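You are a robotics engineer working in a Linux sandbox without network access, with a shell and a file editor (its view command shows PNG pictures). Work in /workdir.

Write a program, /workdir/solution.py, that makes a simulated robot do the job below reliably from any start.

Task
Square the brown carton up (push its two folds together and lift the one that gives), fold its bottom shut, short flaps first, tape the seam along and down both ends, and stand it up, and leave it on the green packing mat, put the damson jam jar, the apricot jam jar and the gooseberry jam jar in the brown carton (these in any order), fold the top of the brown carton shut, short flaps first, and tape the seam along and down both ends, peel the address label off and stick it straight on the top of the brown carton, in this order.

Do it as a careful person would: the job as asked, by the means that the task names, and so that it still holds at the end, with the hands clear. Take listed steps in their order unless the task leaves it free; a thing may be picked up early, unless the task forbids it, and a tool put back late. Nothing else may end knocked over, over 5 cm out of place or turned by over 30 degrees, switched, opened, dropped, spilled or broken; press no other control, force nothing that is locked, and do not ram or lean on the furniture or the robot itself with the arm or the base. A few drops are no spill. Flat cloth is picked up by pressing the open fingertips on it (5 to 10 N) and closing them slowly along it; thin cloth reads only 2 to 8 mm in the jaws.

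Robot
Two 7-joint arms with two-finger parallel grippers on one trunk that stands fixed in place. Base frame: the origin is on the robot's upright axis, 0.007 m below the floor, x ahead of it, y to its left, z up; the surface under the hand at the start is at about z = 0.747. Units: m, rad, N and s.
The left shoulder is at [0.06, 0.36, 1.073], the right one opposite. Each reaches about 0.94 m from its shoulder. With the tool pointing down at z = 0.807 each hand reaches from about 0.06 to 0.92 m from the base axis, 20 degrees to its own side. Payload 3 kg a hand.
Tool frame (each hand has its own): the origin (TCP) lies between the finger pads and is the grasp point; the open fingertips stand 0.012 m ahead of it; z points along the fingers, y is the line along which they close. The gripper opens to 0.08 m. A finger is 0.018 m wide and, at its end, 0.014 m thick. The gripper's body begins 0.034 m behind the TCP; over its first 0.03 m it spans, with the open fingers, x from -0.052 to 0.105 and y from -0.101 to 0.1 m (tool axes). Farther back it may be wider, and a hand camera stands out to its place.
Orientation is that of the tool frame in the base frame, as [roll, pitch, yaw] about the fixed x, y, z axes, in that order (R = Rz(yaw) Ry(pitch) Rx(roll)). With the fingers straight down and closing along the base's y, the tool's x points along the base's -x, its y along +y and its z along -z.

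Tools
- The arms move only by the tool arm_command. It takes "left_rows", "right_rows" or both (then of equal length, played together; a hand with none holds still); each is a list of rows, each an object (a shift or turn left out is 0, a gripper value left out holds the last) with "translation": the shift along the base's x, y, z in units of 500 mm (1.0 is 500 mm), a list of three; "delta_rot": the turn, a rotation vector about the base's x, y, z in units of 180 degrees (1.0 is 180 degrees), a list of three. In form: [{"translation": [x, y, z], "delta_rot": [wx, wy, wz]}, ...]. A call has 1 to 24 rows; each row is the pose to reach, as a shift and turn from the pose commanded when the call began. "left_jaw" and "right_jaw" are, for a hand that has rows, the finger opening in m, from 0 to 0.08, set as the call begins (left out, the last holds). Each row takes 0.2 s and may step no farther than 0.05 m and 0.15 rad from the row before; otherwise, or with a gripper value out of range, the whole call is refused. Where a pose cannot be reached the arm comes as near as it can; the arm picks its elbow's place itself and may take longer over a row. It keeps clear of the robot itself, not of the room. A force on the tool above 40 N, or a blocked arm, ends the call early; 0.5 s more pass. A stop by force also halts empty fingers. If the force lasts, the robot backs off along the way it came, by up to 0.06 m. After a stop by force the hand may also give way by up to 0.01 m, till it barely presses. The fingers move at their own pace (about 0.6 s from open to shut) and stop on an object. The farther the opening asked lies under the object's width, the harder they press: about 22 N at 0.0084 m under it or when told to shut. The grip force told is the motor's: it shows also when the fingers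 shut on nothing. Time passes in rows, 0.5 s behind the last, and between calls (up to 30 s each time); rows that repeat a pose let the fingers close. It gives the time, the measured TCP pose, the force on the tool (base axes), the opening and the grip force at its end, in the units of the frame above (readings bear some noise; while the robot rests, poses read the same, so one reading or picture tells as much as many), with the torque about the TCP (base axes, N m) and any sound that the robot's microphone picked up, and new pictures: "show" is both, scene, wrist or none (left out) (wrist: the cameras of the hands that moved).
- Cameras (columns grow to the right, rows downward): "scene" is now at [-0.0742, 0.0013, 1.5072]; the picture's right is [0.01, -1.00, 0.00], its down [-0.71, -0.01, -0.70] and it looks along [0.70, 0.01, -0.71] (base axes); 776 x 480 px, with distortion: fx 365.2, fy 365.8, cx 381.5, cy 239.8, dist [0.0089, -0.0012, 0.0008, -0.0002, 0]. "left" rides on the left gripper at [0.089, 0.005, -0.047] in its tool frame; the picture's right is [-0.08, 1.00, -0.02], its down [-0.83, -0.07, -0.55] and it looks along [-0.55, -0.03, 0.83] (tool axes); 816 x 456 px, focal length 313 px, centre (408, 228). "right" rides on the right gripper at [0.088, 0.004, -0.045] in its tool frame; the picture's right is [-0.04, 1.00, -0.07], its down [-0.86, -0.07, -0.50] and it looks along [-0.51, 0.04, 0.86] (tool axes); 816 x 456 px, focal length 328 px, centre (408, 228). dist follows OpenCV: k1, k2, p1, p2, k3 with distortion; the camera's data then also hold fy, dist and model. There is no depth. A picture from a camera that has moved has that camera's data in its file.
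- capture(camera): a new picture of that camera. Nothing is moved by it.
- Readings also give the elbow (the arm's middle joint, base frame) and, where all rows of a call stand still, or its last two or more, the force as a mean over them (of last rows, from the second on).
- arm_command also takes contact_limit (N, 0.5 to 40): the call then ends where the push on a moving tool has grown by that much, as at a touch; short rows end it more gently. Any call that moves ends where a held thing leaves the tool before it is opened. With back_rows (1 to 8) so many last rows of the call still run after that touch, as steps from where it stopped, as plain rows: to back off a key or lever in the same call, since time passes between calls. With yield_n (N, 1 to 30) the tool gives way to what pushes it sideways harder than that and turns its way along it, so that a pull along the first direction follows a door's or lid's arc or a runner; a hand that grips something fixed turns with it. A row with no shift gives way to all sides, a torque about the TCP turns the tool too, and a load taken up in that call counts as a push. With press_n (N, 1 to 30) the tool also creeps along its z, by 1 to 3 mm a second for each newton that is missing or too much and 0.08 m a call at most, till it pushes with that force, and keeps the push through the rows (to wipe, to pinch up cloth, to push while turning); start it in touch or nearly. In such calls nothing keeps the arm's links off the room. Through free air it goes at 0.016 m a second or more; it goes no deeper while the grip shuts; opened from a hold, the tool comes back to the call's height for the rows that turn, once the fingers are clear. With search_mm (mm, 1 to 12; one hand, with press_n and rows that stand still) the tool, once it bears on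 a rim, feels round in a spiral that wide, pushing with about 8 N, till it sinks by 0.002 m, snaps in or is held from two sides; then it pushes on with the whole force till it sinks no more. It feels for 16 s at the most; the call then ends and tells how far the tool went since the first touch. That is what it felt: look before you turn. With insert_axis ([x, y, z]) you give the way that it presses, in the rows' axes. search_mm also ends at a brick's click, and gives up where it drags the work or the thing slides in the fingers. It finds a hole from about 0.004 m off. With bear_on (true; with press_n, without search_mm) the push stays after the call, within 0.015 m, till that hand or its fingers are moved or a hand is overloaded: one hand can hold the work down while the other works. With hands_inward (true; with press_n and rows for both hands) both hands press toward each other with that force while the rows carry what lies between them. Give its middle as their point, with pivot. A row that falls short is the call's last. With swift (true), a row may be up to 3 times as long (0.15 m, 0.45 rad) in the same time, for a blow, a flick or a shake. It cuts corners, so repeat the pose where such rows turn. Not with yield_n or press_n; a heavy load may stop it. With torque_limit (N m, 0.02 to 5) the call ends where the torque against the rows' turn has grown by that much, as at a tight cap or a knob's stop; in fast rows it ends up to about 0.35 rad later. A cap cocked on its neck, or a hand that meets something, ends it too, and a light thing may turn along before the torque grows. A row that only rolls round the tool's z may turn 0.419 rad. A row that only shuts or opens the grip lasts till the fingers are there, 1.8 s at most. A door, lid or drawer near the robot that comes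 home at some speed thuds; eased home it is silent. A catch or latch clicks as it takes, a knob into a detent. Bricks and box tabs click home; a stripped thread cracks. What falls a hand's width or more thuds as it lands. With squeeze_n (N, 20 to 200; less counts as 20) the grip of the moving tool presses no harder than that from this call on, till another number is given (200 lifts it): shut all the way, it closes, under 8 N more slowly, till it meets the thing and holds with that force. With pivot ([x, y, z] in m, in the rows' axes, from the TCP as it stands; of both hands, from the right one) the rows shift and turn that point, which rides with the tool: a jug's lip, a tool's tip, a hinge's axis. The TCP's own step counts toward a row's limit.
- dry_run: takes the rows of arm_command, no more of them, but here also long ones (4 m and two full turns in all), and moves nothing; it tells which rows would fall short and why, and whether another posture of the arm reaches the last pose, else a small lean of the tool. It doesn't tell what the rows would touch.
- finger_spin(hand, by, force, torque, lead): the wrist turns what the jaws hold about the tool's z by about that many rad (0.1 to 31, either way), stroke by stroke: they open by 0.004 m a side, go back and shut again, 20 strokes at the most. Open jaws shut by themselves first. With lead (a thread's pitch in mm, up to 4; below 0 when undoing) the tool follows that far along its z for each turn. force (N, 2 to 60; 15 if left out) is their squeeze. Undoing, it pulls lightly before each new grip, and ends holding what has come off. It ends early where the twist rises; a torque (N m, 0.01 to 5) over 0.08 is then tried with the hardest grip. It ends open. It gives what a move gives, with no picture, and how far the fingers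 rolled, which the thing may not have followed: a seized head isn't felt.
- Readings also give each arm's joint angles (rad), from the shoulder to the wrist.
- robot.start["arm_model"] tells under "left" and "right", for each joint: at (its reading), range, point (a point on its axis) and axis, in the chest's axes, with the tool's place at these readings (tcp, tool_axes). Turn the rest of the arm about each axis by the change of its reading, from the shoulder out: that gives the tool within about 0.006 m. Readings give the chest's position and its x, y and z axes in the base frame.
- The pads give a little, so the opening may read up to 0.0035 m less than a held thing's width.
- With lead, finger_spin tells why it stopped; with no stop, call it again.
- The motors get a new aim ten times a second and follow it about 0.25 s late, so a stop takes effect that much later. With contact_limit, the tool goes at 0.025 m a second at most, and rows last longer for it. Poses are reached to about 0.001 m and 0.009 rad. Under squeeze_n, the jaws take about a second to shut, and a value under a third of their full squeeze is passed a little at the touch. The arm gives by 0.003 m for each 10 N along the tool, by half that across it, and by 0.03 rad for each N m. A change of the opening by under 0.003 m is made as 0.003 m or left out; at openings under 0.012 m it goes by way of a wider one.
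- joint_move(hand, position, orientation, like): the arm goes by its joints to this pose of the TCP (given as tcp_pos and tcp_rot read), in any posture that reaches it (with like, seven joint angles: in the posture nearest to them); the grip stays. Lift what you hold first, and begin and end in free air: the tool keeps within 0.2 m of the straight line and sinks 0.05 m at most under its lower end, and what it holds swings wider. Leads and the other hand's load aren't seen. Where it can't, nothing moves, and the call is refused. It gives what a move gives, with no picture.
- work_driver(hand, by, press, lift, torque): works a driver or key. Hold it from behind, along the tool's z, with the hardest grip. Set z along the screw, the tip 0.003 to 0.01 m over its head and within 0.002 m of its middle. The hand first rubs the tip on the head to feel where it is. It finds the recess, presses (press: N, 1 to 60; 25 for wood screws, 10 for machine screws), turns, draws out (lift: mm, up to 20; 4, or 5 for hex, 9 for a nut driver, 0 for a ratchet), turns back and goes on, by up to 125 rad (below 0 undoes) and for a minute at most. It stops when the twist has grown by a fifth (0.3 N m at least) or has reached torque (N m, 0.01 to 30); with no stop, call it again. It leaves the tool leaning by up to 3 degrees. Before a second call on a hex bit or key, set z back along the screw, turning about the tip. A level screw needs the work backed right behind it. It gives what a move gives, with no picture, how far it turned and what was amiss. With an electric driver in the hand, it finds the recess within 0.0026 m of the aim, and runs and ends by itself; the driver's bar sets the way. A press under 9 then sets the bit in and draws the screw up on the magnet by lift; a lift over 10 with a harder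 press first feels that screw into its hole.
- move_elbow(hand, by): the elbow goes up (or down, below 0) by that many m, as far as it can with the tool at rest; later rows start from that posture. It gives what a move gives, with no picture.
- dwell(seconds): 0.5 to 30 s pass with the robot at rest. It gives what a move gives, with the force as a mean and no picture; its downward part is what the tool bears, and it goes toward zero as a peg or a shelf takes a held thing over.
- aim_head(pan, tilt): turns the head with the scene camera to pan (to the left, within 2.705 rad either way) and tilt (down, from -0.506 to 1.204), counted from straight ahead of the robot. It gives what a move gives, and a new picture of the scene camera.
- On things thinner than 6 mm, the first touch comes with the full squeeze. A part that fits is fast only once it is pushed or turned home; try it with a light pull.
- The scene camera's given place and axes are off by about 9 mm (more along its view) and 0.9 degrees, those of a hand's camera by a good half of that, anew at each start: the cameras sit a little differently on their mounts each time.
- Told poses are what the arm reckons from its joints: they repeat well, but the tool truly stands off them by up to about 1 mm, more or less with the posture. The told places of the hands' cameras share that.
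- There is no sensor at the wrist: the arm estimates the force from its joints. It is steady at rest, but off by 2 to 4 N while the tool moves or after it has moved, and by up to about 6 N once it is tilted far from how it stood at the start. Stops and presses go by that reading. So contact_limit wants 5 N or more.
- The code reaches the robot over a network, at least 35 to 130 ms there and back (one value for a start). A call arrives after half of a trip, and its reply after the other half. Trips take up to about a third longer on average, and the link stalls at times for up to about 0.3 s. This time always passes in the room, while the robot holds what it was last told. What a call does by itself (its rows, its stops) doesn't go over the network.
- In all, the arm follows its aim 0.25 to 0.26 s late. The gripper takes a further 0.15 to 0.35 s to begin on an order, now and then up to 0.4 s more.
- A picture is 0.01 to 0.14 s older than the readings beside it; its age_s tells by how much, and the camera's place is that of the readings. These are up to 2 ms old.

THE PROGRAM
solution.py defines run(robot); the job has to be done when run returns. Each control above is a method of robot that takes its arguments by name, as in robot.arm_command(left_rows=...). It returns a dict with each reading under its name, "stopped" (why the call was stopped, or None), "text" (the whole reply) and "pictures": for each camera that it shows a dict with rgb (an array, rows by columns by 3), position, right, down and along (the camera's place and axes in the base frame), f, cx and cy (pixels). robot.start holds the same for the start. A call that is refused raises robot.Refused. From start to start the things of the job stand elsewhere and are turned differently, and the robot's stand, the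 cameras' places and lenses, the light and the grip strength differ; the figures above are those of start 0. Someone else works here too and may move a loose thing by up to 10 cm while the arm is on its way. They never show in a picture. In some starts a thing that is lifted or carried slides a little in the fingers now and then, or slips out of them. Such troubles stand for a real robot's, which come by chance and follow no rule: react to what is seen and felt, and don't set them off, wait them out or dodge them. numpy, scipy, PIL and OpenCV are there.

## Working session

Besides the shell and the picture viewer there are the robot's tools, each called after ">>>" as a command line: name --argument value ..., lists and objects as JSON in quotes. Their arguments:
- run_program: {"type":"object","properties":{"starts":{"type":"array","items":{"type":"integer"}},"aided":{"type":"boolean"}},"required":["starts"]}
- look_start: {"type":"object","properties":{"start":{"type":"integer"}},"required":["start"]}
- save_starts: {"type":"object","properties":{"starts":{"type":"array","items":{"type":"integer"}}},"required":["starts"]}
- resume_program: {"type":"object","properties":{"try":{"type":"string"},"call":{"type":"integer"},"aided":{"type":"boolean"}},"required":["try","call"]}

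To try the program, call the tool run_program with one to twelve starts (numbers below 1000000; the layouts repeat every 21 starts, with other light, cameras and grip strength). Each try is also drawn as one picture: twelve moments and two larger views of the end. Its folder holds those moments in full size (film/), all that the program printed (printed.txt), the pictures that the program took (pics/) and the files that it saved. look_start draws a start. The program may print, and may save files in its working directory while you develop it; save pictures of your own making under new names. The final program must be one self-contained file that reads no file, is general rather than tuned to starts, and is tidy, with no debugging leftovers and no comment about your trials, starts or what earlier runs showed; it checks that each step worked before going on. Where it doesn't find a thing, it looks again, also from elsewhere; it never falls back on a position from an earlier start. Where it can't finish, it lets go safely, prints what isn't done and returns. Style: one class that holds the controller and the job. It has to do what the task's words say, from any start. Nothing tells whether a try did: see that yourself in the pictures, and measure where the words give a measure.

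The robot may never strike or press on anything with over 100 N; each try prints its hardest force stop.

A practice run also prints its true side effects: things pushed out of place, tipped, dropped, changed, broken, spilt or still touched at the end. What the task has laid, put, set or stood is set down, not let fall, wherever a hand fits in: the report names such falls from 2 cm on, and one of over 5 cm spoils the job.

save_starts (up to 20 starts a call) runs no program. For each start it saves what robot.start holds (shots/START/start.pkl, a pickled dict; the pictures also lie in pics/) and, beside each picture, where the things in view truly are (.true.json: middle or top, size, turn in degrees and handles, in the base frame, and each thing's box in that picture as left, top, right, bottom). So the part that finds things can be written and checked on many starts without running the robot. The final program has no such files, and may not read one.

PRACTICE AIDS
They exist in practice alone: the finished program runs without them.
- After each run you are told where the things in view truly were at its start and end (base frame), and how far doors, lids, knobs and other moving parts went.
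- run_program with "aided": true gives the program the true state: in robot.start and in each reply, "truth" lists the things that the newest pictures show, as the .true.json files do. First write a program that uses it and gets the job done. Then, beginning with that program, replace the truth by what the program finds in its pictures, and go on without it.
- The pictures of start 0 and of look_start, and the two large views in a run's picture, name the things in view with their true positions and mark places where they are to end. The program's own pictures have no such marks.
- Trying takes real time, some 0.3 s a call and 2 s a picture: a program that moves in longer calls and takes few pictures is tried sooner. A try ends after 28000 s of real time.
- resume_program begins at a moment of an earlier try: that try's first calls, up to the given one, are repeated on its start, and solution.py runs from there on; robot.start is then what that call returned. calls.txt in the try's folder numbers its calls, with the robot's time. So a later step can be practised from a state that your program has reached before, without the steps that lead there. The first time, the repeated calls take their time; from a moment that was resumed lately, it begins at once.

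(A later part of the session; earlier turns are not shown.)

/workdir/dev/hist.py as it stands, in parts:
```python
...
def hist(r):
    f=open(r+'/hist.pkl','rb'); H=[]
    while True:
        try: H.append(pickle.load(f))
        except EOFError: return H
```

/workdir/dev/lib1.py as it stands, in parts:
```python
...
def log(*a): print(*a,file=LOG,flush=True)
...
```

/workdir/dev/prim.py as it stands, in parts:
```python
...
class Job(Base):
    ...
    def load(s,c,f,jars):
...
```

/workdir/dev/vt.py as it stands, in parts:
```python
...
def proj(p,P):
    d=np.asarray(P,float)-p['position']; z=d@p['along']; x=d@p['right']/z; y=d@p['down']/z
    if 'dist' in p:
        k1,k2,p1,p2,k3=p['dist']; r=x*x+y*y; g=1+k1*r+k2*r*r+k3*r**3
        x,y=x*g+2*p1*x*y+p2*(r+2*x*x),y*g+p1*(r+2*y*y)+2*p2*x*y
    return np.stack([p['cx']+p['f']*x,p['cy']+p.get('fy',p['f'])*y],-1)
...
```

```bash
cd /workdir && cat dev/e9.py dev/hist.py dev/vt.py dev/go.sh dev/see.sh dev/mont.py dev/off.py; ls runs/047_start42 runs/047_start42/pics; ls shots/0 shots/0/pics; cat runs/047_start42/pics/*left*.json | head -60
```

```text
def vpose(h,x,y,z,az,t):
    o=hd(SG[h]*az*D); return V(x,SG[h]*y,z),frame(-Z*np.cos(t*D)-o*np.sin(t*D),x=o)
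VIEWS=[(0.5,0.42,1.1,180,10),(0.56,0.19,1.02,165,0),(0.68,0.24,1.03,30,-15),(0.64,0.24,1.08,90,15)]
def run(robot):
    s=Job(robot)
    for h in SG: s.jm(h,*vpose(h,*VIEWS[0]))
    for i,v in enumerate(VIEWS): s.both(vpose,[v,v],show='wrist' if i else 'both')
import pickle,sys
def hist(r):
    f=open(r+'/hist.pkl','rb'); H=[]
    while True:
        try: H.append(pickle.load(f))
        except EOFError: return H
import numpy as np, cv2, json
np.set_printoptions(precision=4, suppress=True, linewidth=200)
def load(f):
    f=f[:-4] if f.endswith('.png') else f
    p=json.load(open(f+'.json'))
    for k in('position','right','down','along'): p[k]=np.array(p[k])
    p['rgb']=cv2.imread(f+'.png')[:,:,::-1].copy(); return p
def proj(p,P):
    d=np.asarray(P,float)-p['position']; z=d@p['along']; x=d@p['right']/z; y=d@p['down']/z
    if 'dist' in p:
        k1,k2,p1,p2,k3=p['dist']; r=x*x+y*y; g=1+k1*r+k2*r*r+k3*r**3
        x,y=x*g+2*p1*x*y+p2*(r+2*x*x),y*g+p1*(r+2*y*y)+2*p2*x*y
    return np.stack([p['cx']+p['f']*x,p['cy']+p.get('fy',p['f'])*y],-1)
def ray(p,u,v): return p['along']+p['right']*(u-p['cx'])/p['f']+p['down']*(v-p['cy'])/p.get('fy',p['f'])
def onz(p,u,v,z):
    d=ray(p,u,v); return p['position']+d*(z-p['position'][2])/d[2]
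def rect(p,o,ex,ey,xr,yr,res,grid=0.01):
    xs=np.arange(xr[0],xr[1],res); ys=np.arange(yr[1],yr[0],-res)
    P=np.array(o)+xs[None,:,None]*np.array(ex)+ys[:,None,None]*np.array(ey)
    uv=proj(p,P).astype(np.float32)
    im=cv2.remap(p['rgb'],uv[...,0]-0.5,uv[...,1]-0.5,cv2.INTER_CUBIC)[:,:,::-1].copy()
    if grid:
        for x in np.arange(np.ceil(xr[0]/grid),xr[1]/grid):
            for y in np.arange(np.ceil(yr[0]/grid),yr[1]/grid):
                c=(int(round((x*grid-xr[0])/res)),int(round((yr[1]-y*grid)/res)))
                cv2.circle(im,c,2 if x%5==0 and y%5==0 else 1,(0,255,0) if x%5==0 and y%5==0 else (255,255,255),-1)
                if x%5==0 and y%5==0: cv2.putText(im,'%d,%d'%(round(x*grid*1000),round(y*grid*1000)),(c[0]+3,c[1]-3),0,0.35,(0,255,0))
    return im
#!/bin/bash
cd /workdir; cat dev/lib1.py dev/prim.py "$@" > solution.py; python3 -m py_compile solution.py; date
#!/bin/bash
# see.sh [scale] [cols] : log and the hand pictures of the last run
cd /workdir; R=$(ls -d runs/* | tail -1); echo $R; date; cat $R/log.txt | cut -c1-260; grep -A12 Traceback $R/printed.txt
python3 dev/mont.py m ${2:-3} ${1:-0.6} $(ls $R/pics/*.png | grep -v /000_ | grep -E "${3:-left|right}") $(ls $R/pics/*scene.png | tail -1)
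import sys,cv2,numpy as np,glob
# usage: mont.py out cols scale files...   (file may have suffix :r to rotate by 180, or :x0,y0,x1,y1 crop)
out,cols,sc=sys.argv[1],int(sys.argv[2]),float(sys.argv[3])
ims=[]
for f in sys.argv[4:]:
    p=f.split(':')
    for g in sorted(glob.glob(p[0])):
        im=cv2.imread(g)
        for o in p[1:]:
            if o=='r': im=im[::-1,::-1].copy()
            else:
                x0,y0,x1,y1=map(int,o.split(',')); im=im[y0:y1,x0:x1]
        im=cv2.resize(im,None,fx=sc,fy=sc,interpolation=cv2.INTER_CUBIC if sc>1 else cv2.INTER_AREA)
        cv2.putText(im,g.split('/')[-1][:-4],(3,14),0,0.45,(0,255,255),1)
        ims.append(im)
h=max(i.shape[0] for i in ims); w=max(i.shape[1] for i in ims)
rows=(len(ims)+cols-1)//cols
M=np.zeros((rows*h,cols*w,3),np.uint8)
for k,i in enumerate(ims): M[k//cols*h:k//cols*h+i.shape[0],k%cols*w:k%cols*w+i.shape[1]]=i
cv2.imwrite('/workdir/pics/'+out+'.png',M); print(M.shape)
src=open('/workdir/dev/lib1.py').read().replace("open('log.txt','w')","open('/dev/null','w')")+open('/workdir/dev/prim.py').read()
exec(src)
s=Job.__new__(Job); s.state0()
def seq(h,poses):
    near=None;out=[]
    for p,R in poses:
        b=bestq(h,p,R,near)
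        if b is None: out.append(None); continue
        near=b['q']; b['S']=spheres(p,R,b); out.append(b)
    return out
def brief(o): return ' '.join('----' if b is None else '%.2f/%.1f'%(b['mg'],b['q'][3]) for b in o)
runs/047_start42:
calls.txt
film
film.png
hist.pkl
log.txt
pics
printed.txt
solution.py

runs/047_start42/pics:
000_left.json
000_left.png
000_right.json
000_right.png
000_scene.json
000_scene.png
003_left.json
003_left.png
003_right.json
003_right.png
003_scene.json
003_scene.png
004_left.json
004_left.png
004_right.json
004_right.png
005_left.json
005_left.png
005_right.json
005_right.png
007_left.json
007_left.png
007_right.json
007_right.png
shots/0:
pics
start.pkl

shots/0/pics:
000_left.json
000_left.png
000_left.true.json
000_right.json
000_right.png
000_right.true.json
000_scene.json
000_scene.png
000_scene.true.json
{"position": [0.5078, 0.1657, 1.0739], "right": [0.0598, 0.9941, 0.09], "down": [0.7888, -0.1023, 0.606], "along": [0.6117, 0.0348, -0.7903], "f": 275.7, "cx": 408.0, "cy": 228.0, "age_s": 0.094}{"position": [0.4071, 0.4132, 1.1302], "right": [0.0456, 0.9936, 0.1032], "down": [0.6685, -0.107, 0.736], "along": [0.7423, 0.0355, -0.6692], "f": 275.7, "cx": 408.0, "cy": 228.0, "age_s": 0.069}{"position": [0.4754, 0.2046, 1.0653], "right": [0.3119, 0.9459, 0.0897], "down": [0.7371, -0.3004, 0.6053], "along": [0.5995, -0.1226, -0.7909], "f": 275.7, "cx": 408.0, "cy": 228.0, "age_s": 0.09}{"position": [0.7383, 0.2815, 1.0969], "right": [0.4281, -0.9009, 0.0707], "down": [-0.8465, -0.3724, 0.3805], "along": [-0.3166, -0.2228, -0.9221], "f": 275.7, "cx": 408.0, "cy": 228.0, "age_s": 0.07}{"position": [0.6329, 0.3352, 1.1014], "right": [0.9942, -0.0313, 0.1031], "down": [-0.1011, -0.6026, 0.7916], "along": [0.0374, -0.7974, -0.6024], "f": 275.7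, "cx": 408.0, "cy": 228.0, "age_s": 0.07}
```

```bash
cd /workdir && python3 dev/mont.py m 3 0.7 runs/047_start42/pics/003_scene.png runs/047_start42/pics/003_left.png runs/047_start42/pics/003_right.png runs/047_start42/pics/000_scene.png runs/047_start42/pics/004_left.png runs/047_start42/pics/004_right.png runs/047_start42/pics/000_left.png runs/047_start42/pics/005_left.png runs/047_start42/pics/005_right.png runs/047_start42/pics/000_right.png runs/047_start42/pics/007_left.png runs/047_start42/pics/007_right.png; cat runs/047_start42/log.txt; cat runs/047_start42/calls.txt | cut -c1-200
```

```text
(1344, 1713, 3)
  jm left [-0.11 -0.43 -0.03  2.48  0.02  0.91 -0.15] [-0.1  -0.43 -0.04  2.49  0.01  0.91 -0.15]
  jm right [-0.11 -0.43 -0.03  2.48  0.02  0.91 -0.15] [-0.09 -0.43 -0.05  2.49  0.    0.91 -0.13]
1 1.7 s joint_move
2 3.0 s joint_move
3 4.0 s arm_command
4 6.3 s arm_command
5 10.9 s arm_command
6 13.6 s arm_command
```

View /workdir/pics/m.png

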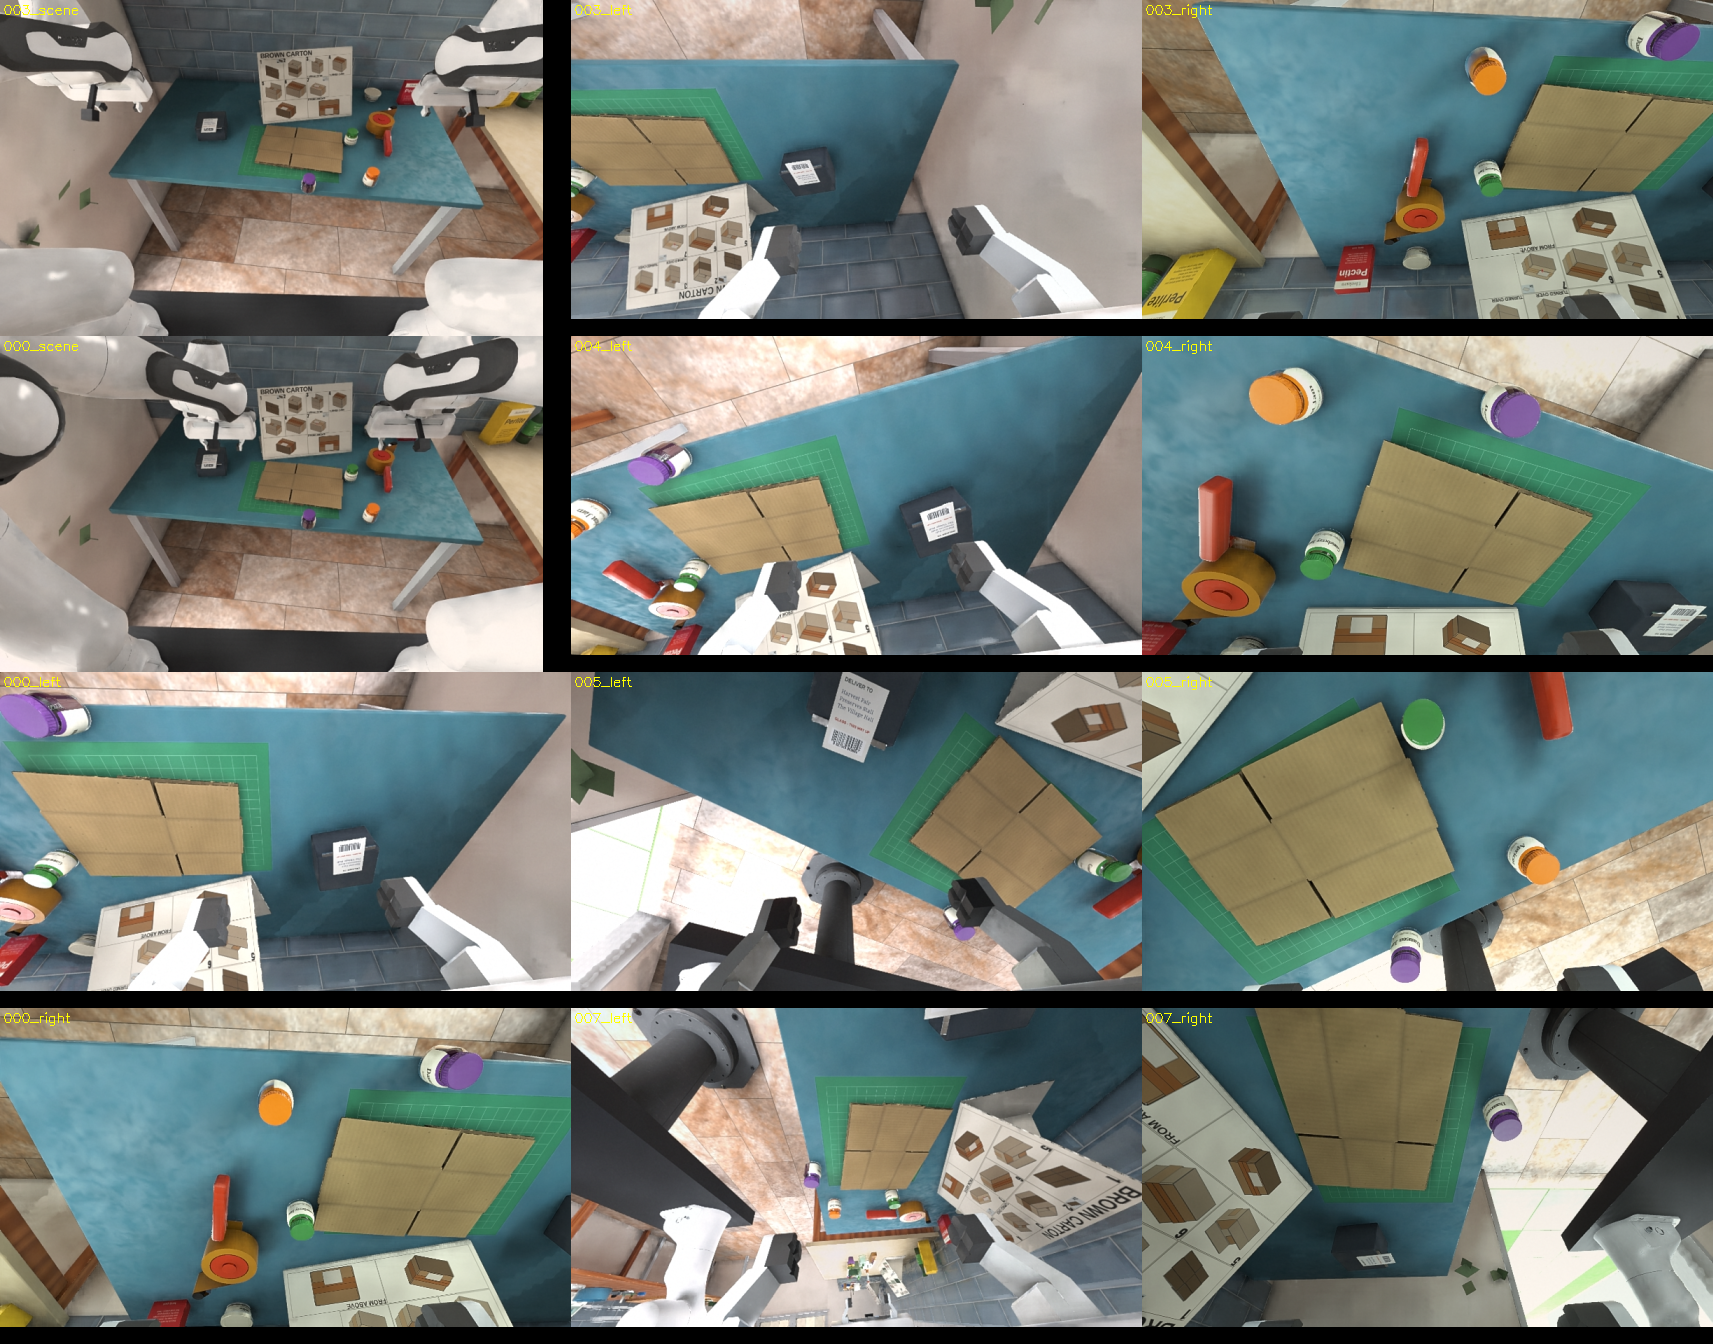

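```bash
cd /workdir && python3 dev/mont.py m 4 0.55 $(for r in runs/047_* runs/048_*; do ls $r/pics/*_right.png | sed -n 2p; done); for r in runs/047_* runs/048_*; do echo $r $(ls $r/pics/*_right.png | xargs -n1 basename) $(grep '!' $r/log.txt | cut -c1-150); done; cat shots/0/pics/000_scene.true.json | python3 -c "
import json,sys
for t in json.load(sys.stdin): print(t)" | cut -c1-300
```

```text
(1506, 1796, 3)
runs/047_start42 000_right.png 003_right.png 004_right.png 005_right.png 007_right.png
runs/047_start43 000_right.png 003_right.png 004_right.png 005_right.png 007_right.png
runs/047_start44 000_right.png 003_right.png 004_right.png 005_right.png 007_right.png
runs/047_start45 000_right.png 003_right.png 004_right.png 005_right.png 007_right.png
runs/047_start46 000_right.png 003_right.png 004_right.png 005_right.png 007_right.png
runs/047_start47 000_right.png 003_right.png 004_right.png 005_right.png 007_right.png
runs/047_start48 000_right.png 003_right.png 004_right.png 005_right.png 007_right.png
runs/047_start49 000_right.png 003_right.png 004_right.png 005_right.png 007_right.png
runs/047_start50 000_right.png 003_right.png 004_right.png 005_right.png 007_right.png
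runs/047_start51 000_right.png 003_right.png 004_right.png 005_right.png 007_right.png
runs/047_start52 000_right.png 003_right.png 004_right.png 005_right.png 007_right.png
runs/048_start53 000_right.png 003_right.png 004_right.png 005_right.png 007_right.png
runs/048_start54 000_right.png 003_right.png 004_right.png 005_right.png 007_right.png
runs/048_start55 000_right.png 003_right.png 004_right.png 005_right.png 007_right.png
runs/048_start56 000_right.png 003_right.png 004_right.png 005_right.png 007_right.png
runs/048_start57 000_right.png 003_right.png 004_right.png 005_right.png 007_right.png
runs/048_start58 000_right.png 003_right.png 004_right.png 005_right.png 007_right.png
runs/048_start59 000_right.png 003_right.png 004_right.png 005_right.png 007_right.png
runs/048_start60 000_right.png 003_right.png 004_right.png 005_right.png 007_right.png
runs/048_start61 000_right.png 003_right.png 004_right.png 005_right.png 007_right.png
runs/048_start62 000_right.png 003_right.png 004_right.png 005_right.png 007_right.png
time_s
things
```

View /workdir/pics/m.png

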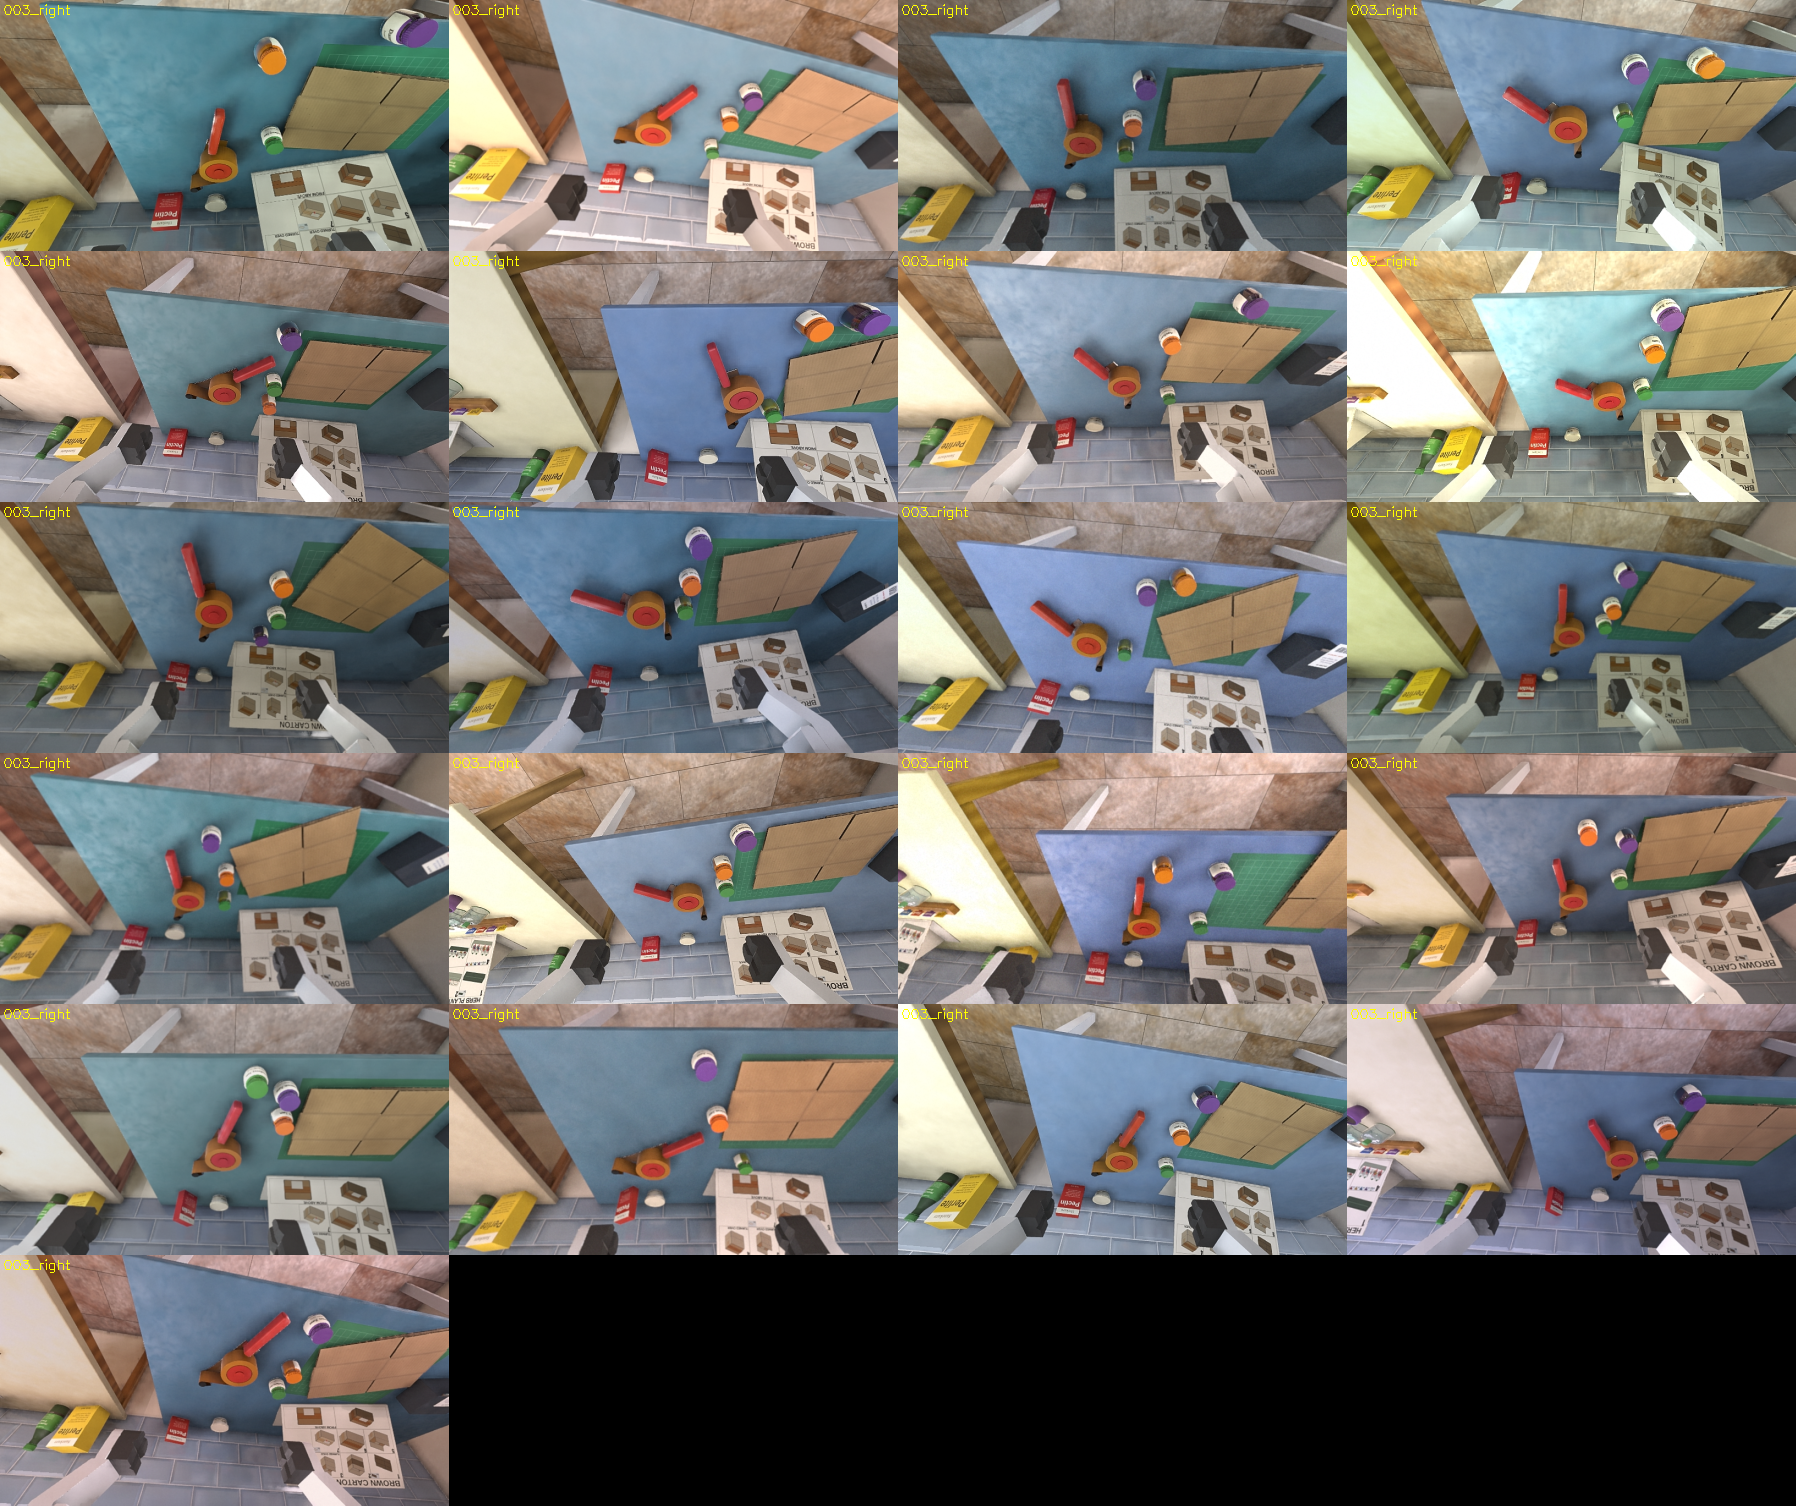

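```bash
cd /workdir && for r in runs/04[6-8]_*; do echo $r $(stat -c %y $r/solution.py $r/log.txt $r/hist.pkl $r/film.png | cut -c12-19); done; python3 -c "
import sys; sys.path.insert(0,'dev')
from hist import hist
H=hist('runs/047_start42')
T={}
for o in H:
    for t in o.get('truth') or []: T[t['name']]=t
for t in T.values(): print({k:v for k,v in t.items() if k not in('box',)})
print(H[0].keys())
" | cut -c1-260; cat runs/047_start42/pics/003_scene.json; tail -1 runs/041_start0/calls.txt
```

```text
runs/046_start14 21:18:31 21:18:47 21:18:47 00:00:00
runs/046_start4 21:18:32 21:18:49 21:18:49 00:00:00
runs/047_start42 21:22:10 21:22:13 21:22:24 00:00:00
runs/047_start43 21:21:42 21:21:45 21:21:55 00:00:00
runs/047_start44 21:21:09 21:21:13 21:21:25 00:00:00
runs/047_start45 21:21:26 21:21:29 21:21:40 00:00:00
runs/047_start46 21:20:52 21:20:55 21:21:07 00:00:00
runs/047_start47 21:21:42 21:21:46 21:21:57 00:00:00
runs/047_start48 21:22:12 21:22:15 21:22:26 00:00:00
runs/047_start49 21:21:10 21:21:14 21:21:26 00:00:00
runs/047_start50 21:21:58 21:22:01 21:22:11 00:00:00
runs/047_start51 21:21:10 21:21:14 21:21:25 00:00:00
runs/047_start52 21:21:40 21:21:44 21:21:56 00:00:00
runs/048_start53 21:23:05 21:23:10 21:23:22 00:00:00
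runs/048_start54 21:23:06 21:23:10 21:23:22 00:00:00
runs/048_start55 21:23:38 21:23:42 21:23:54 00:00:00
runs/048_start56 21:23:23 21:23:26 21:23:37 00:00:00
runs/048_start57 21:23:06 21:23:10 21:23:22 00:00:00
runs/048_start58 21:23:06 21:23:09 21:23:22 00:00:00
runs/048_start59 21:23:55 21:23:58 21:24:09 00:00:00
runs/048_start60 21:24:08 21:24:11 21:24:21 00:00:00
runs/048_start61 21:23:40 21:23:44 21:23:55 00:00:00
runs/048_start62 21:23:39 21:23:43 21:23:54 00:00:00
{'name': 'brown carton', 'centre': [0.743, -0.018, 0.749], 'size': [0.2, 0.096, 0.004], 'yaw': -99.0, 'tilt': 0, 'foot_top_z': [0.747, 0.75]}
{'name': 'green packing mat', 'top': [0.713, -0.044, 0.747], 'size': [0.38, 0.3], 'yaw': -95.0}
{'name': 'damson jam jar', 'centre': [0.518, -0.104, 0.779], 'size': [0.049, 0.049, 0.064], 'yaw': 65.0, 'tilt': 0, 'foot_top_z': [0.747, 0.811]}
{'name': 'brown carton inside', 'top': [0.701, -0.011, 0.82], 'size': [0.188, 0.128], 'yaw': -99.0}
{'name': 'apricot jam jar', 'centre': [0.553, -0.331, 0.779], 'size': [0.049, 0.049, 0.064], 'yaw': 151.0, 'tilt': 0, 'foot_top_z': [0.747, 0.811]}
{'name': 'gooseberry jam jar', 'centre': [0.771, -0.297, 0.779], 'size': [0.049, 0.049, 0.064], 'yaw': -94.0, 'tilt': 0, 'foot_top_z': [0.747, 0.811]}
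{'name': 'address label', 'centre': [0.778, 0.288, 0.822], 'size': [0.058, 0.087, 0.0], 'yaw': -85.0, 'tilt': 0, 'foot_top_z': [0.821, 0.823]}
{'name': 'brown carton left bottom flap', 'centre': [0.669, 0.025, 0.755], 'handles': [[0.638, 0.007, 0.756]], 'moves': 'turns', 'axis': [-0.16, -0.99, 0.03], 'pivot': [0.704, 0.019, 0.755], 'now': 0.0, 'shut_open': [90.0, 0.0]}
{'name': 'brown carton front bottom flap', 'centre': [0.66, -0.004, 0.749], 'handles': [[0.639, 0.032, 0.749]], 'moves': 'turns', 'axis': [0.16, 0.99, 0.0], 'pivot': [0.695, -0.01, 0.749], 'now': 0.0, 'shut_open': [90.0, 0.0]}
{'name': 'brown carton left wall', 'centre': [0.748, 0.012, 0.755], 'moves': 'turns', 'axis': [-0.99, 0.16, 0.0], 'pivot': [0.736, -0.057, 0.756], 'now': 2.0, 'shut_open': [90.0, 0.0]}
{'name': 'label feeder', 'centre': [0.818, 0.292, 0.784], 'size': [0.12, 0.118, 0.075], 'yaw': -85.0, 'tilt': 0, 'foot_top_z': [0.747, 0.822]}
{'name': 'brown carton right bottom flap', 'centre': [0.636, -0.173, 0.751], 'handles': [[0.613, -0.146, 0.75]], 'moves': 'turns', 'axis': [0.16, 0.99, -0.03], 'pivot': [0.671, -0.179, 0.751], 'now': -0.0, 'shut_open': [90.0, 0.0]}
{'name': 'brown carton back bottom flap', 'centre': [0.637, -0.142, 0.757], 'handles': [[0.605, -0.17, 0.757]], 'moves': 'turns', 'axis': [-0.16, -0.99, 0.0], 'pivot': [0.672, -0.148, 0.757], 'now': 0.0, 'shut_open': [90.0, 0.0]}
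{'name': 'brown carton right wall', 'centre': [0.715, -0.186, 0.751], 'moves': 'turns', 'axis': [-0.99, 0.16, 0.0], 'pivot': [0.726, -0.117, 0.75], 'now': 2.0, 'shut_open': [90.0, 0.0]}
{'name': 'brown carton left top flap', 'centre': [0.827, -0.002, 0.755], 'handles': [[0.854, -0.006, 0.755]], 'moves': 'turns', 'axis': [0.16, 0.99, -0.03], 'pivot': [0.791, 0.004, 0.755], 'now': 0.0, 'shut_open': [90.0, 0.0]}
{'name': 'brown carton back wall', 'centre': [0.72, -0.156, 0.757], 'moves': 'turns', 'axis': [-0.99, 0.16, 0.0], 'pivot': [0.704, -0.255, 0.755], 'now': 178.0, 'shut_open': [90.0, 0.0]}
{'name': 'brown carton right top flap', 'centre': [0.794, -0.199, 0.751], 'handles': [[0.821, -0.203, 0.751]], 'moves': 'turns', 'axis': [-0.16, -0.99, 0.03], 'pivot': [0.759, -0.193, 0.751], 'now': -0.0, 'shut_open': [90.0, 0.0]}
{'name': 'brown carton back top flap', 'centre': [0.803, -0.17, 0.757], 'handles': [[0.83, -0.174, 0.757]], 'moves': 'turns', 'axis': [0.16, 0.99, 0.0], 'pivot': [0.767, -0.164, 0.757], 'now': 0.0, 'shut_open': [90.0, 0.0]}
{'name': 'brown carton front top flap', 'centre': [0.826, -0.032, 0.749], 'handles': [[0.852, -0.036, 0.749]], 'moves': 'turns', 'axis': [-0.16, -0.99, 0.0], 'pivot': [0.79, -0.026, 0.749], 'now': 0.0, 'shut_open': [90.0, 0.0]}
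{'name': 'red tape gun', 'centre': [0.828, -0.441, 0.776], 'size': [0.307, 0.125, 0.058], 'yaw': -13.0, 'tilt': 0, 'foot_top_z': [0.747, 0.805], 'handles': [[0.733, -0.438, 0.776]]}
dict_keys(['stopped', 'text', 't', 'left_tcp_pos', 'left_tcp_rot', 'left_wrist_force', 'left_moment', 'left_grip_width', 'left_gripper_force', 'left_joint angles', 'left_elbow', 'right_tcp_pos', 'right_tcp_rot', 'right_wrist_force', 'right_moment', 'right_grip
{"position": [-0.0751, 0.0026, 1.5057], "right": [0.03, -0.9996, 0.0], "down": [-0.7251, -0.0217, -0.6883], "along": [0.688, 0.0206, -0.7254], "f": 376.4, "cx": 391.0, "cy": 234.4, "fy": 376.8, "dist": [0.0038, -0.0095, -0.0002, -0.0008, 0], "model": "radial", "age_s": 0.078}435 793.4 s joint_move
```

```bash
cd /workdir
cat > dev/data.py <<'E'
import sys,glob,json,pickle,numpy as np,cv2
sys.path.insert(0,'/workdir/dev')
from hist import hist
np.set_printoptions(precision=4, suppress=True, linewidth=200)
def pic(f):
    f=f[:-4]; p=json.load(open(f+'.json'))
    for k in('position','right','down','along'): p[k]=np.array(p[k])
    p['rgb']=cv2.imread(f+'.png')[:,:,::-1].copy(); return p
def truth(r,upto=None):
    T={}
    for o in hist(r)[:upto]:
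        for t in o.get('truth') or []: T[t['name']]=t
    return T
RUNS=sorted(glob.glob('/workdir/runs/04[78]_*'))
def survey(r):
    fs=[f for f in sorted(glob.glob(r+'/pics/*.png'))]
    return [(f.split('_')[-1][:-4],pic(f)) for f in fs]
E
cat > dev/v1.py <<'E'
from data import *
from vt import proj
st={}
for r in RUNS:
    T=truth(r); S=survey(r); zt=T['green packing mat']['top'][2]
    pts={'carton':[T[k]['centre'] for k in T if 'back' in k and 'flap' in k]}
    for j in('damson','apricot','gooseberry'): t=T[j+' jam jar']; pts[j]=[t['centre'][:2]+[t['foot_top_z'][1]]]
    g=T['red tape gun']; a=np.radians(g['yaw']); G=np.array([[np.cos(a),-np.sin(a),0],[np.sin(a),np.cos(a),0],[0,0,1]])
    pts['hub']=[g['centre']+G@[0.041+0.02,0.013,0.029]]; pts['roll']=[g['centre']+G@[0.041,0.013+0.047,0.027]]; pts['handle']=[g['centre']+G@[-0.1,-0.016,0.013]]
    m=T['green packing mat']; a=np.radians(m['yaw']); M=np.array([[np.cos(a),-np.sin(a),0],[np.sin(a),np.cos(a),0],[0,0,1]])
    pts['mat']=[m['top']+M@[x,y,0] for x in(-.175,.175) for y in(-.135,.135)]
    pts['table']=[m['top']+M@[x,y,0] for x in(-.45,.55) for y in(-.12,)]
    pts['feeder']=[np.array(T['label feeder']['centre'])+[0.035,0,0.037]]
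    for k,P in pts.items():
        for n,p in S[3:]:
            for q in P:
                u,v=proj(p,q).round().astype(int)
                if (np.array(q)-p['position'])@p['along']>0 and 3<u<p['rgb'].shape[1]-3 and 3<v<(300 if n!='scene' else 470):
                    c=np.median(p['rgb'][v-2:v+3,u-2:u+3].reshape(-1,3),0)+4
                    st.setdefault(k,[]).append([np.log(c[0]/c[1]),np.log(c[1]/c[2]),c.max()])
im=np.full((800,1000,3),255,np.uint8); cols=dict(carton=(60,130,180),damson=(200,0,150),apricot=(0,140,255),gooseberry=(0,200,0),hub=(0,0,255),roll=(0,200,200),handle=(100,100,255),mat=(100,120,0),table=(255,100,0),feeder=(0,0,0))
for x in np.arange(-1.5,1.6,0.25):
    cv2.line(im,(int(500+300*x),0),(int(500+300*x),800),(220,)*3 if x else (100,)*3); cv2.line(im,(0,int(500-300*x)),(1000,int(500-300*x)),(220,)*3 if x else (100,)*3)
for i,(k,v) in enumerate(st.items()):
    v=np.array(v); print(k,len(v),np.percentile(v,[10,50,90],axis=0).T.round(2).tolist())
    for a,b,c in v: cv2.circle(im,(int(500+300*a),int(500-300*b)),3,cols[k],-1)
    cv2.putText(im,k,(5,20+20*i),0,0.6,cols[k],2)
cv2.imwrite('/workdir/pics/m.png',im)
E
cd dev && python3 v1.py
```

```text
Traceback (most recent call last):
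  File "/workdir/dev/v1.py", line 8, in <module>
    g=T['red tape gun']; a=np.radians(g['yaw']); G=np.array([[np.cos(a),-np.sin(a),0],[np.sin(a),np.cos(a),0],[0,0,1]])
      ~^^^^^^^^^^^^^^^^
KeyError: 'red tape gun'
```

View /workdir/pics/m.png

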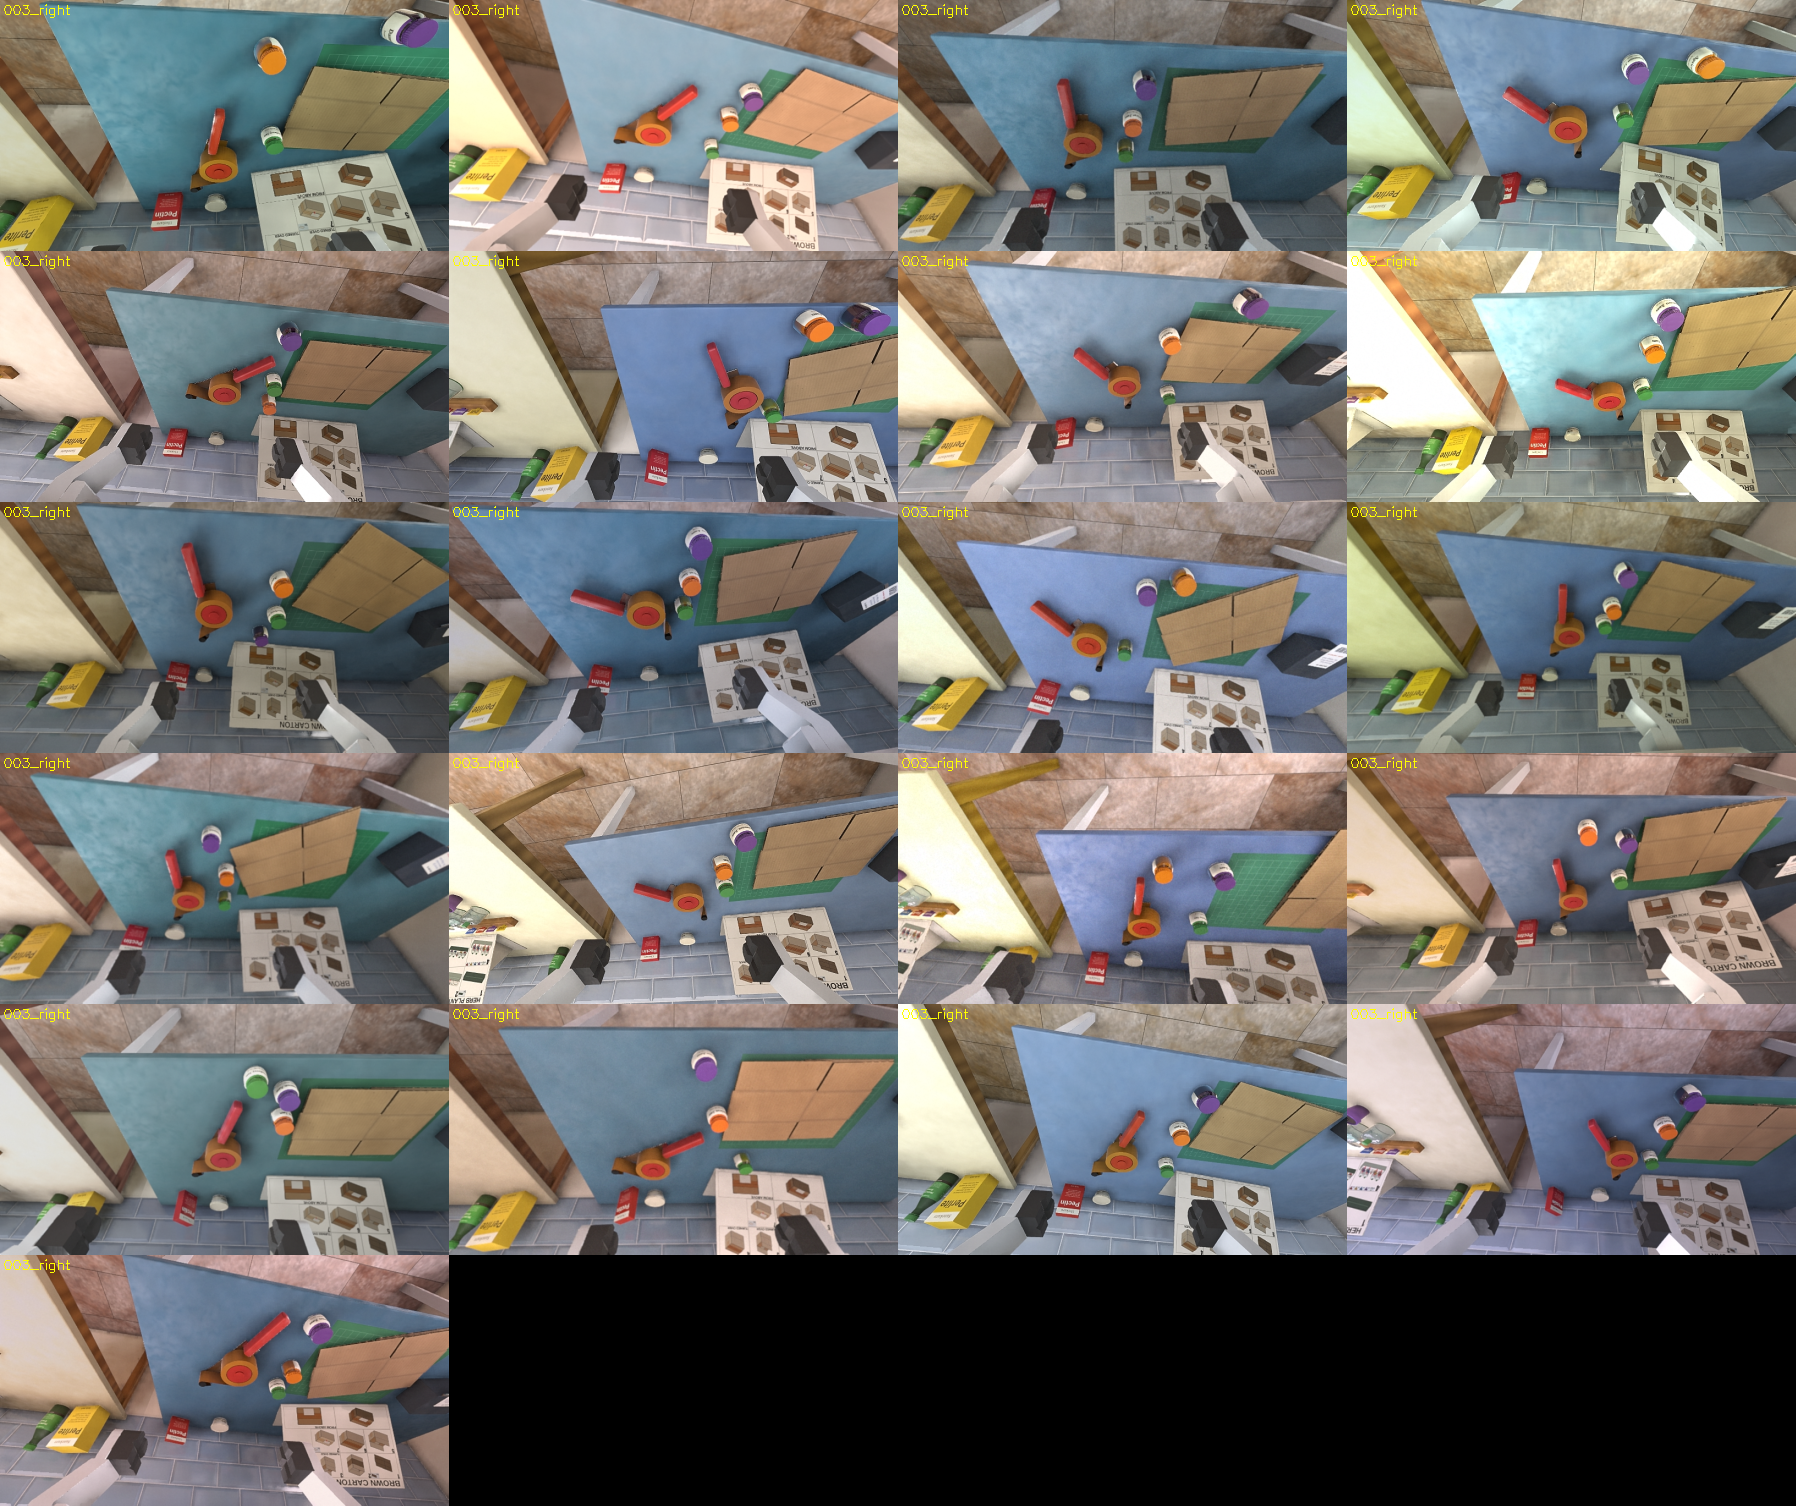

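```bash
cd /workdir/dev && python3 - <<'E'
from data import *
import collections
c=collections.Counter()
for r in RUNS: c.update(k for k in truth(r) if 'carton' not in k)
print(c)
E
sed -i "s/T\[t\['name'\]\]=t/T['red tape gun' if 'tape gun' in t['name'] else t['name']]=t/" data.py; python3 v1.py
```

```text
Counter({'green packing mat': 21, 'damson jam jar': 21, 'apricot jam jar': 21, 'gooseberry jam jar': 21, 'address label': 21, 'label feeder': 21, 'red tape gun': 17})Traceback (most recent call last):
  File "/workdir/dev/v1.py", line 8, in <module>
    g=T['red tape gun']; a=np.radians(g['yaw']); G=np.array([[np.cos(a),-np.sin(a),0],[np.sin(a),np.cos(a),0],[0,0,1]])
      ~^^^^^^^^^^^^^^^^
KeyError: 'red tape gun'
```

```bash
cd /workdir/dev && python3 - <<'E'
from data import *
for r in RUNS:
    T=truth(r); n=int(r.split('start')[1])
    g=None
    for m in (n%21,n%21+21):
      for f in glob.glob('/workdir/shots/%d/pics/*.true.json'%m):
        for t in json.load(open(f))['things']:
            if 'gun' in t['name']: g=(m,t['centre'],t['yaw'])
    t=T.get('red tape gun'); c=T['brown carton'] if 'brown carton' in T else None
    print(n,n%21,t and (t['centre'],t['yaw']),g,'mat',T['green packing mat']['top'],T['green packing mat']['yaw'], c and c['yaw'])
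E
```

```text
42 0 ([0.828, -0.441, 0.776], -13.0) (21, [0.828, -0.441, 0.776], -13.0) mat [0.713, -0.044, 0.747] -95.0 -99.0
43 1 ([0.787, -0.435, 0.778], -38.0) None mat [0.766, -0.019, 0.749] -96.0 -101.0
44 2 ([0.751, -0.549, 0.774], -5.0) None mat [0.755, -0.143, 0.745] -95.0 -87.0
45 3 ([0.736, -0.446, 0.779], 49.0) (24, [0.736, -0.446, 0.779], 49.0) mat [0.711, -0.038, 0.75] -93.0 -83.0
46 4 ([0.786, -0.381, 0.772], -49.0) None mat [0.737, -0.029, 0.743] -90.0 -90.0
47 5 ([0.74, -0.27, 0.765], 26.0) (5, [0.74, -0.27, 0.765], 26.0) mat [0.723, 0.076, 0.736] -90.0 -73.0
48 6 ([0.815, -0.411, 0.77], 39.0) (6, [0.815, -0.411, 0.77], 39.0) mat [0.725, -0.038, 0.741] -91.0 -95.0
49 7 None (7, [0.886, -0.352, 0.775], 56.0) mat [0.766, 0.024, 0.746] -91.0 -81.0
50 8 ([0.675, -0.482, 0.759], 6.0) None mat [0.702, -0.071, 0.73] -95.0 -114.0
51 9 ([0.715, -0.502, 0.767], 58.0) (9, [0.715, -0.501, 0.767], 58.0) mat [0.713, -0.11, 0.738] -94.0 -84.0
52 10 ([0.723, -0.586, 0.77], 36.0) (10, [0.723, -0.586, 0.77], 36.0) mat [0.73, -0.181, 0.741] -96.0 -69.0
53 11 ([0.765, -0.396, 0.766], 0.0) (11, [0.765, -0.396, 0.766], 0.0) mat [0.732, -0.029, 0.737] -93.0 -99.0
54 12 None None mat [0.744, -0.14, 0.732] -95.0 -68.0
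55 13 None None mat [0.759, -0.04, 0.741] -83.0 -82.0
56 14 ([0.857, -0.361, 0.776], 3.0) None mat [0.742, 0.028, 0.747] -84.0 -172.0
57 15 ([0.847, -0.451, 0.768], 4.0) None mat [0.759, -0.055, 0.739] -95.0 -86.0
58 16 ([0.815, -0.38, 0.764], -14.0) None mat [0.724, -0.019, 0.735] -84.0 -84.0
59 17 None None mat [0.72, -0.108, 0.73] -95.0 -95.0
60 18 ([0.813, -0.415, 0.764], -23.0) None mat [0.74, -0.016, 0.735] -96.0 -103.0
61 19 ([0.813, -0.273, 0.774], 33.0) (19, [0.813, -0.273, 0.774], 33.0) mat [0.745, 0.098, 0.745] -89.0 -89.0
62 20 ([0.701, -0.342, 0.775], -32.0) (20, [0.701, -0.342, 0.775], -32.0) mat [0.731, 0.043, 0.746] -94.0 -71.0
```

```bash
cd /workdir/dev && sed -i "s/^    T=truth(r); S=survey(r); zt/    if 'red tape gun' not in truth(r): continue\n    T=truth(r); S=survey(r); zt/" v1.py && python3 v1.py
```

```text
carton 245 [[0.15, 0.19, 0.28], [0.23, 0.32, 0.41], [130.4, 159.0, 197.4]]
damson 95 [[0.16, 0.33, 0.48], [-0.65, -0.52, -0.31], [110.4, 149.0, 190.2]]
apricot 87 [[0.32, 0.53, 0.66], [0.28, 0.69, 1.09], [168.2, 219.0, 257.4]]
gooseberry 82 [[-0.61, -0.46, -0.26], [0.13, 0.55, 0.65], [104.2, 133.0, 199.2]]
hub 52 [[0.43, 0.98, 1.17], [-0.13, 0.07, 0.48], [135.3, 166.0, 228.9]]
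roll 60 [[0.04, 0.37, 0.49], [0.01, 0.55, 0.84], [103.5, 154.0, 192.6]]
handle 65 [[0.44, 0.83, 1.1], [-0.15, 0.03, 0.25], [123.6, 180.0, 215.2]]
mat 456 [[-0.62, -0.45, 0.16], [0.03, 0.21, 0.33], [77.0, 108.0, 160.5]]
table 137 [[-0.33, -0.21, -0.11], [-0.26, -0.17, -0.07], [103.0, 150.0, 193.4]]
feeder 80 [[-0.13, -0.07, 0.02], [-0.13, -0.06, 0.0], [47.0, 62.0, 90.1]]
```

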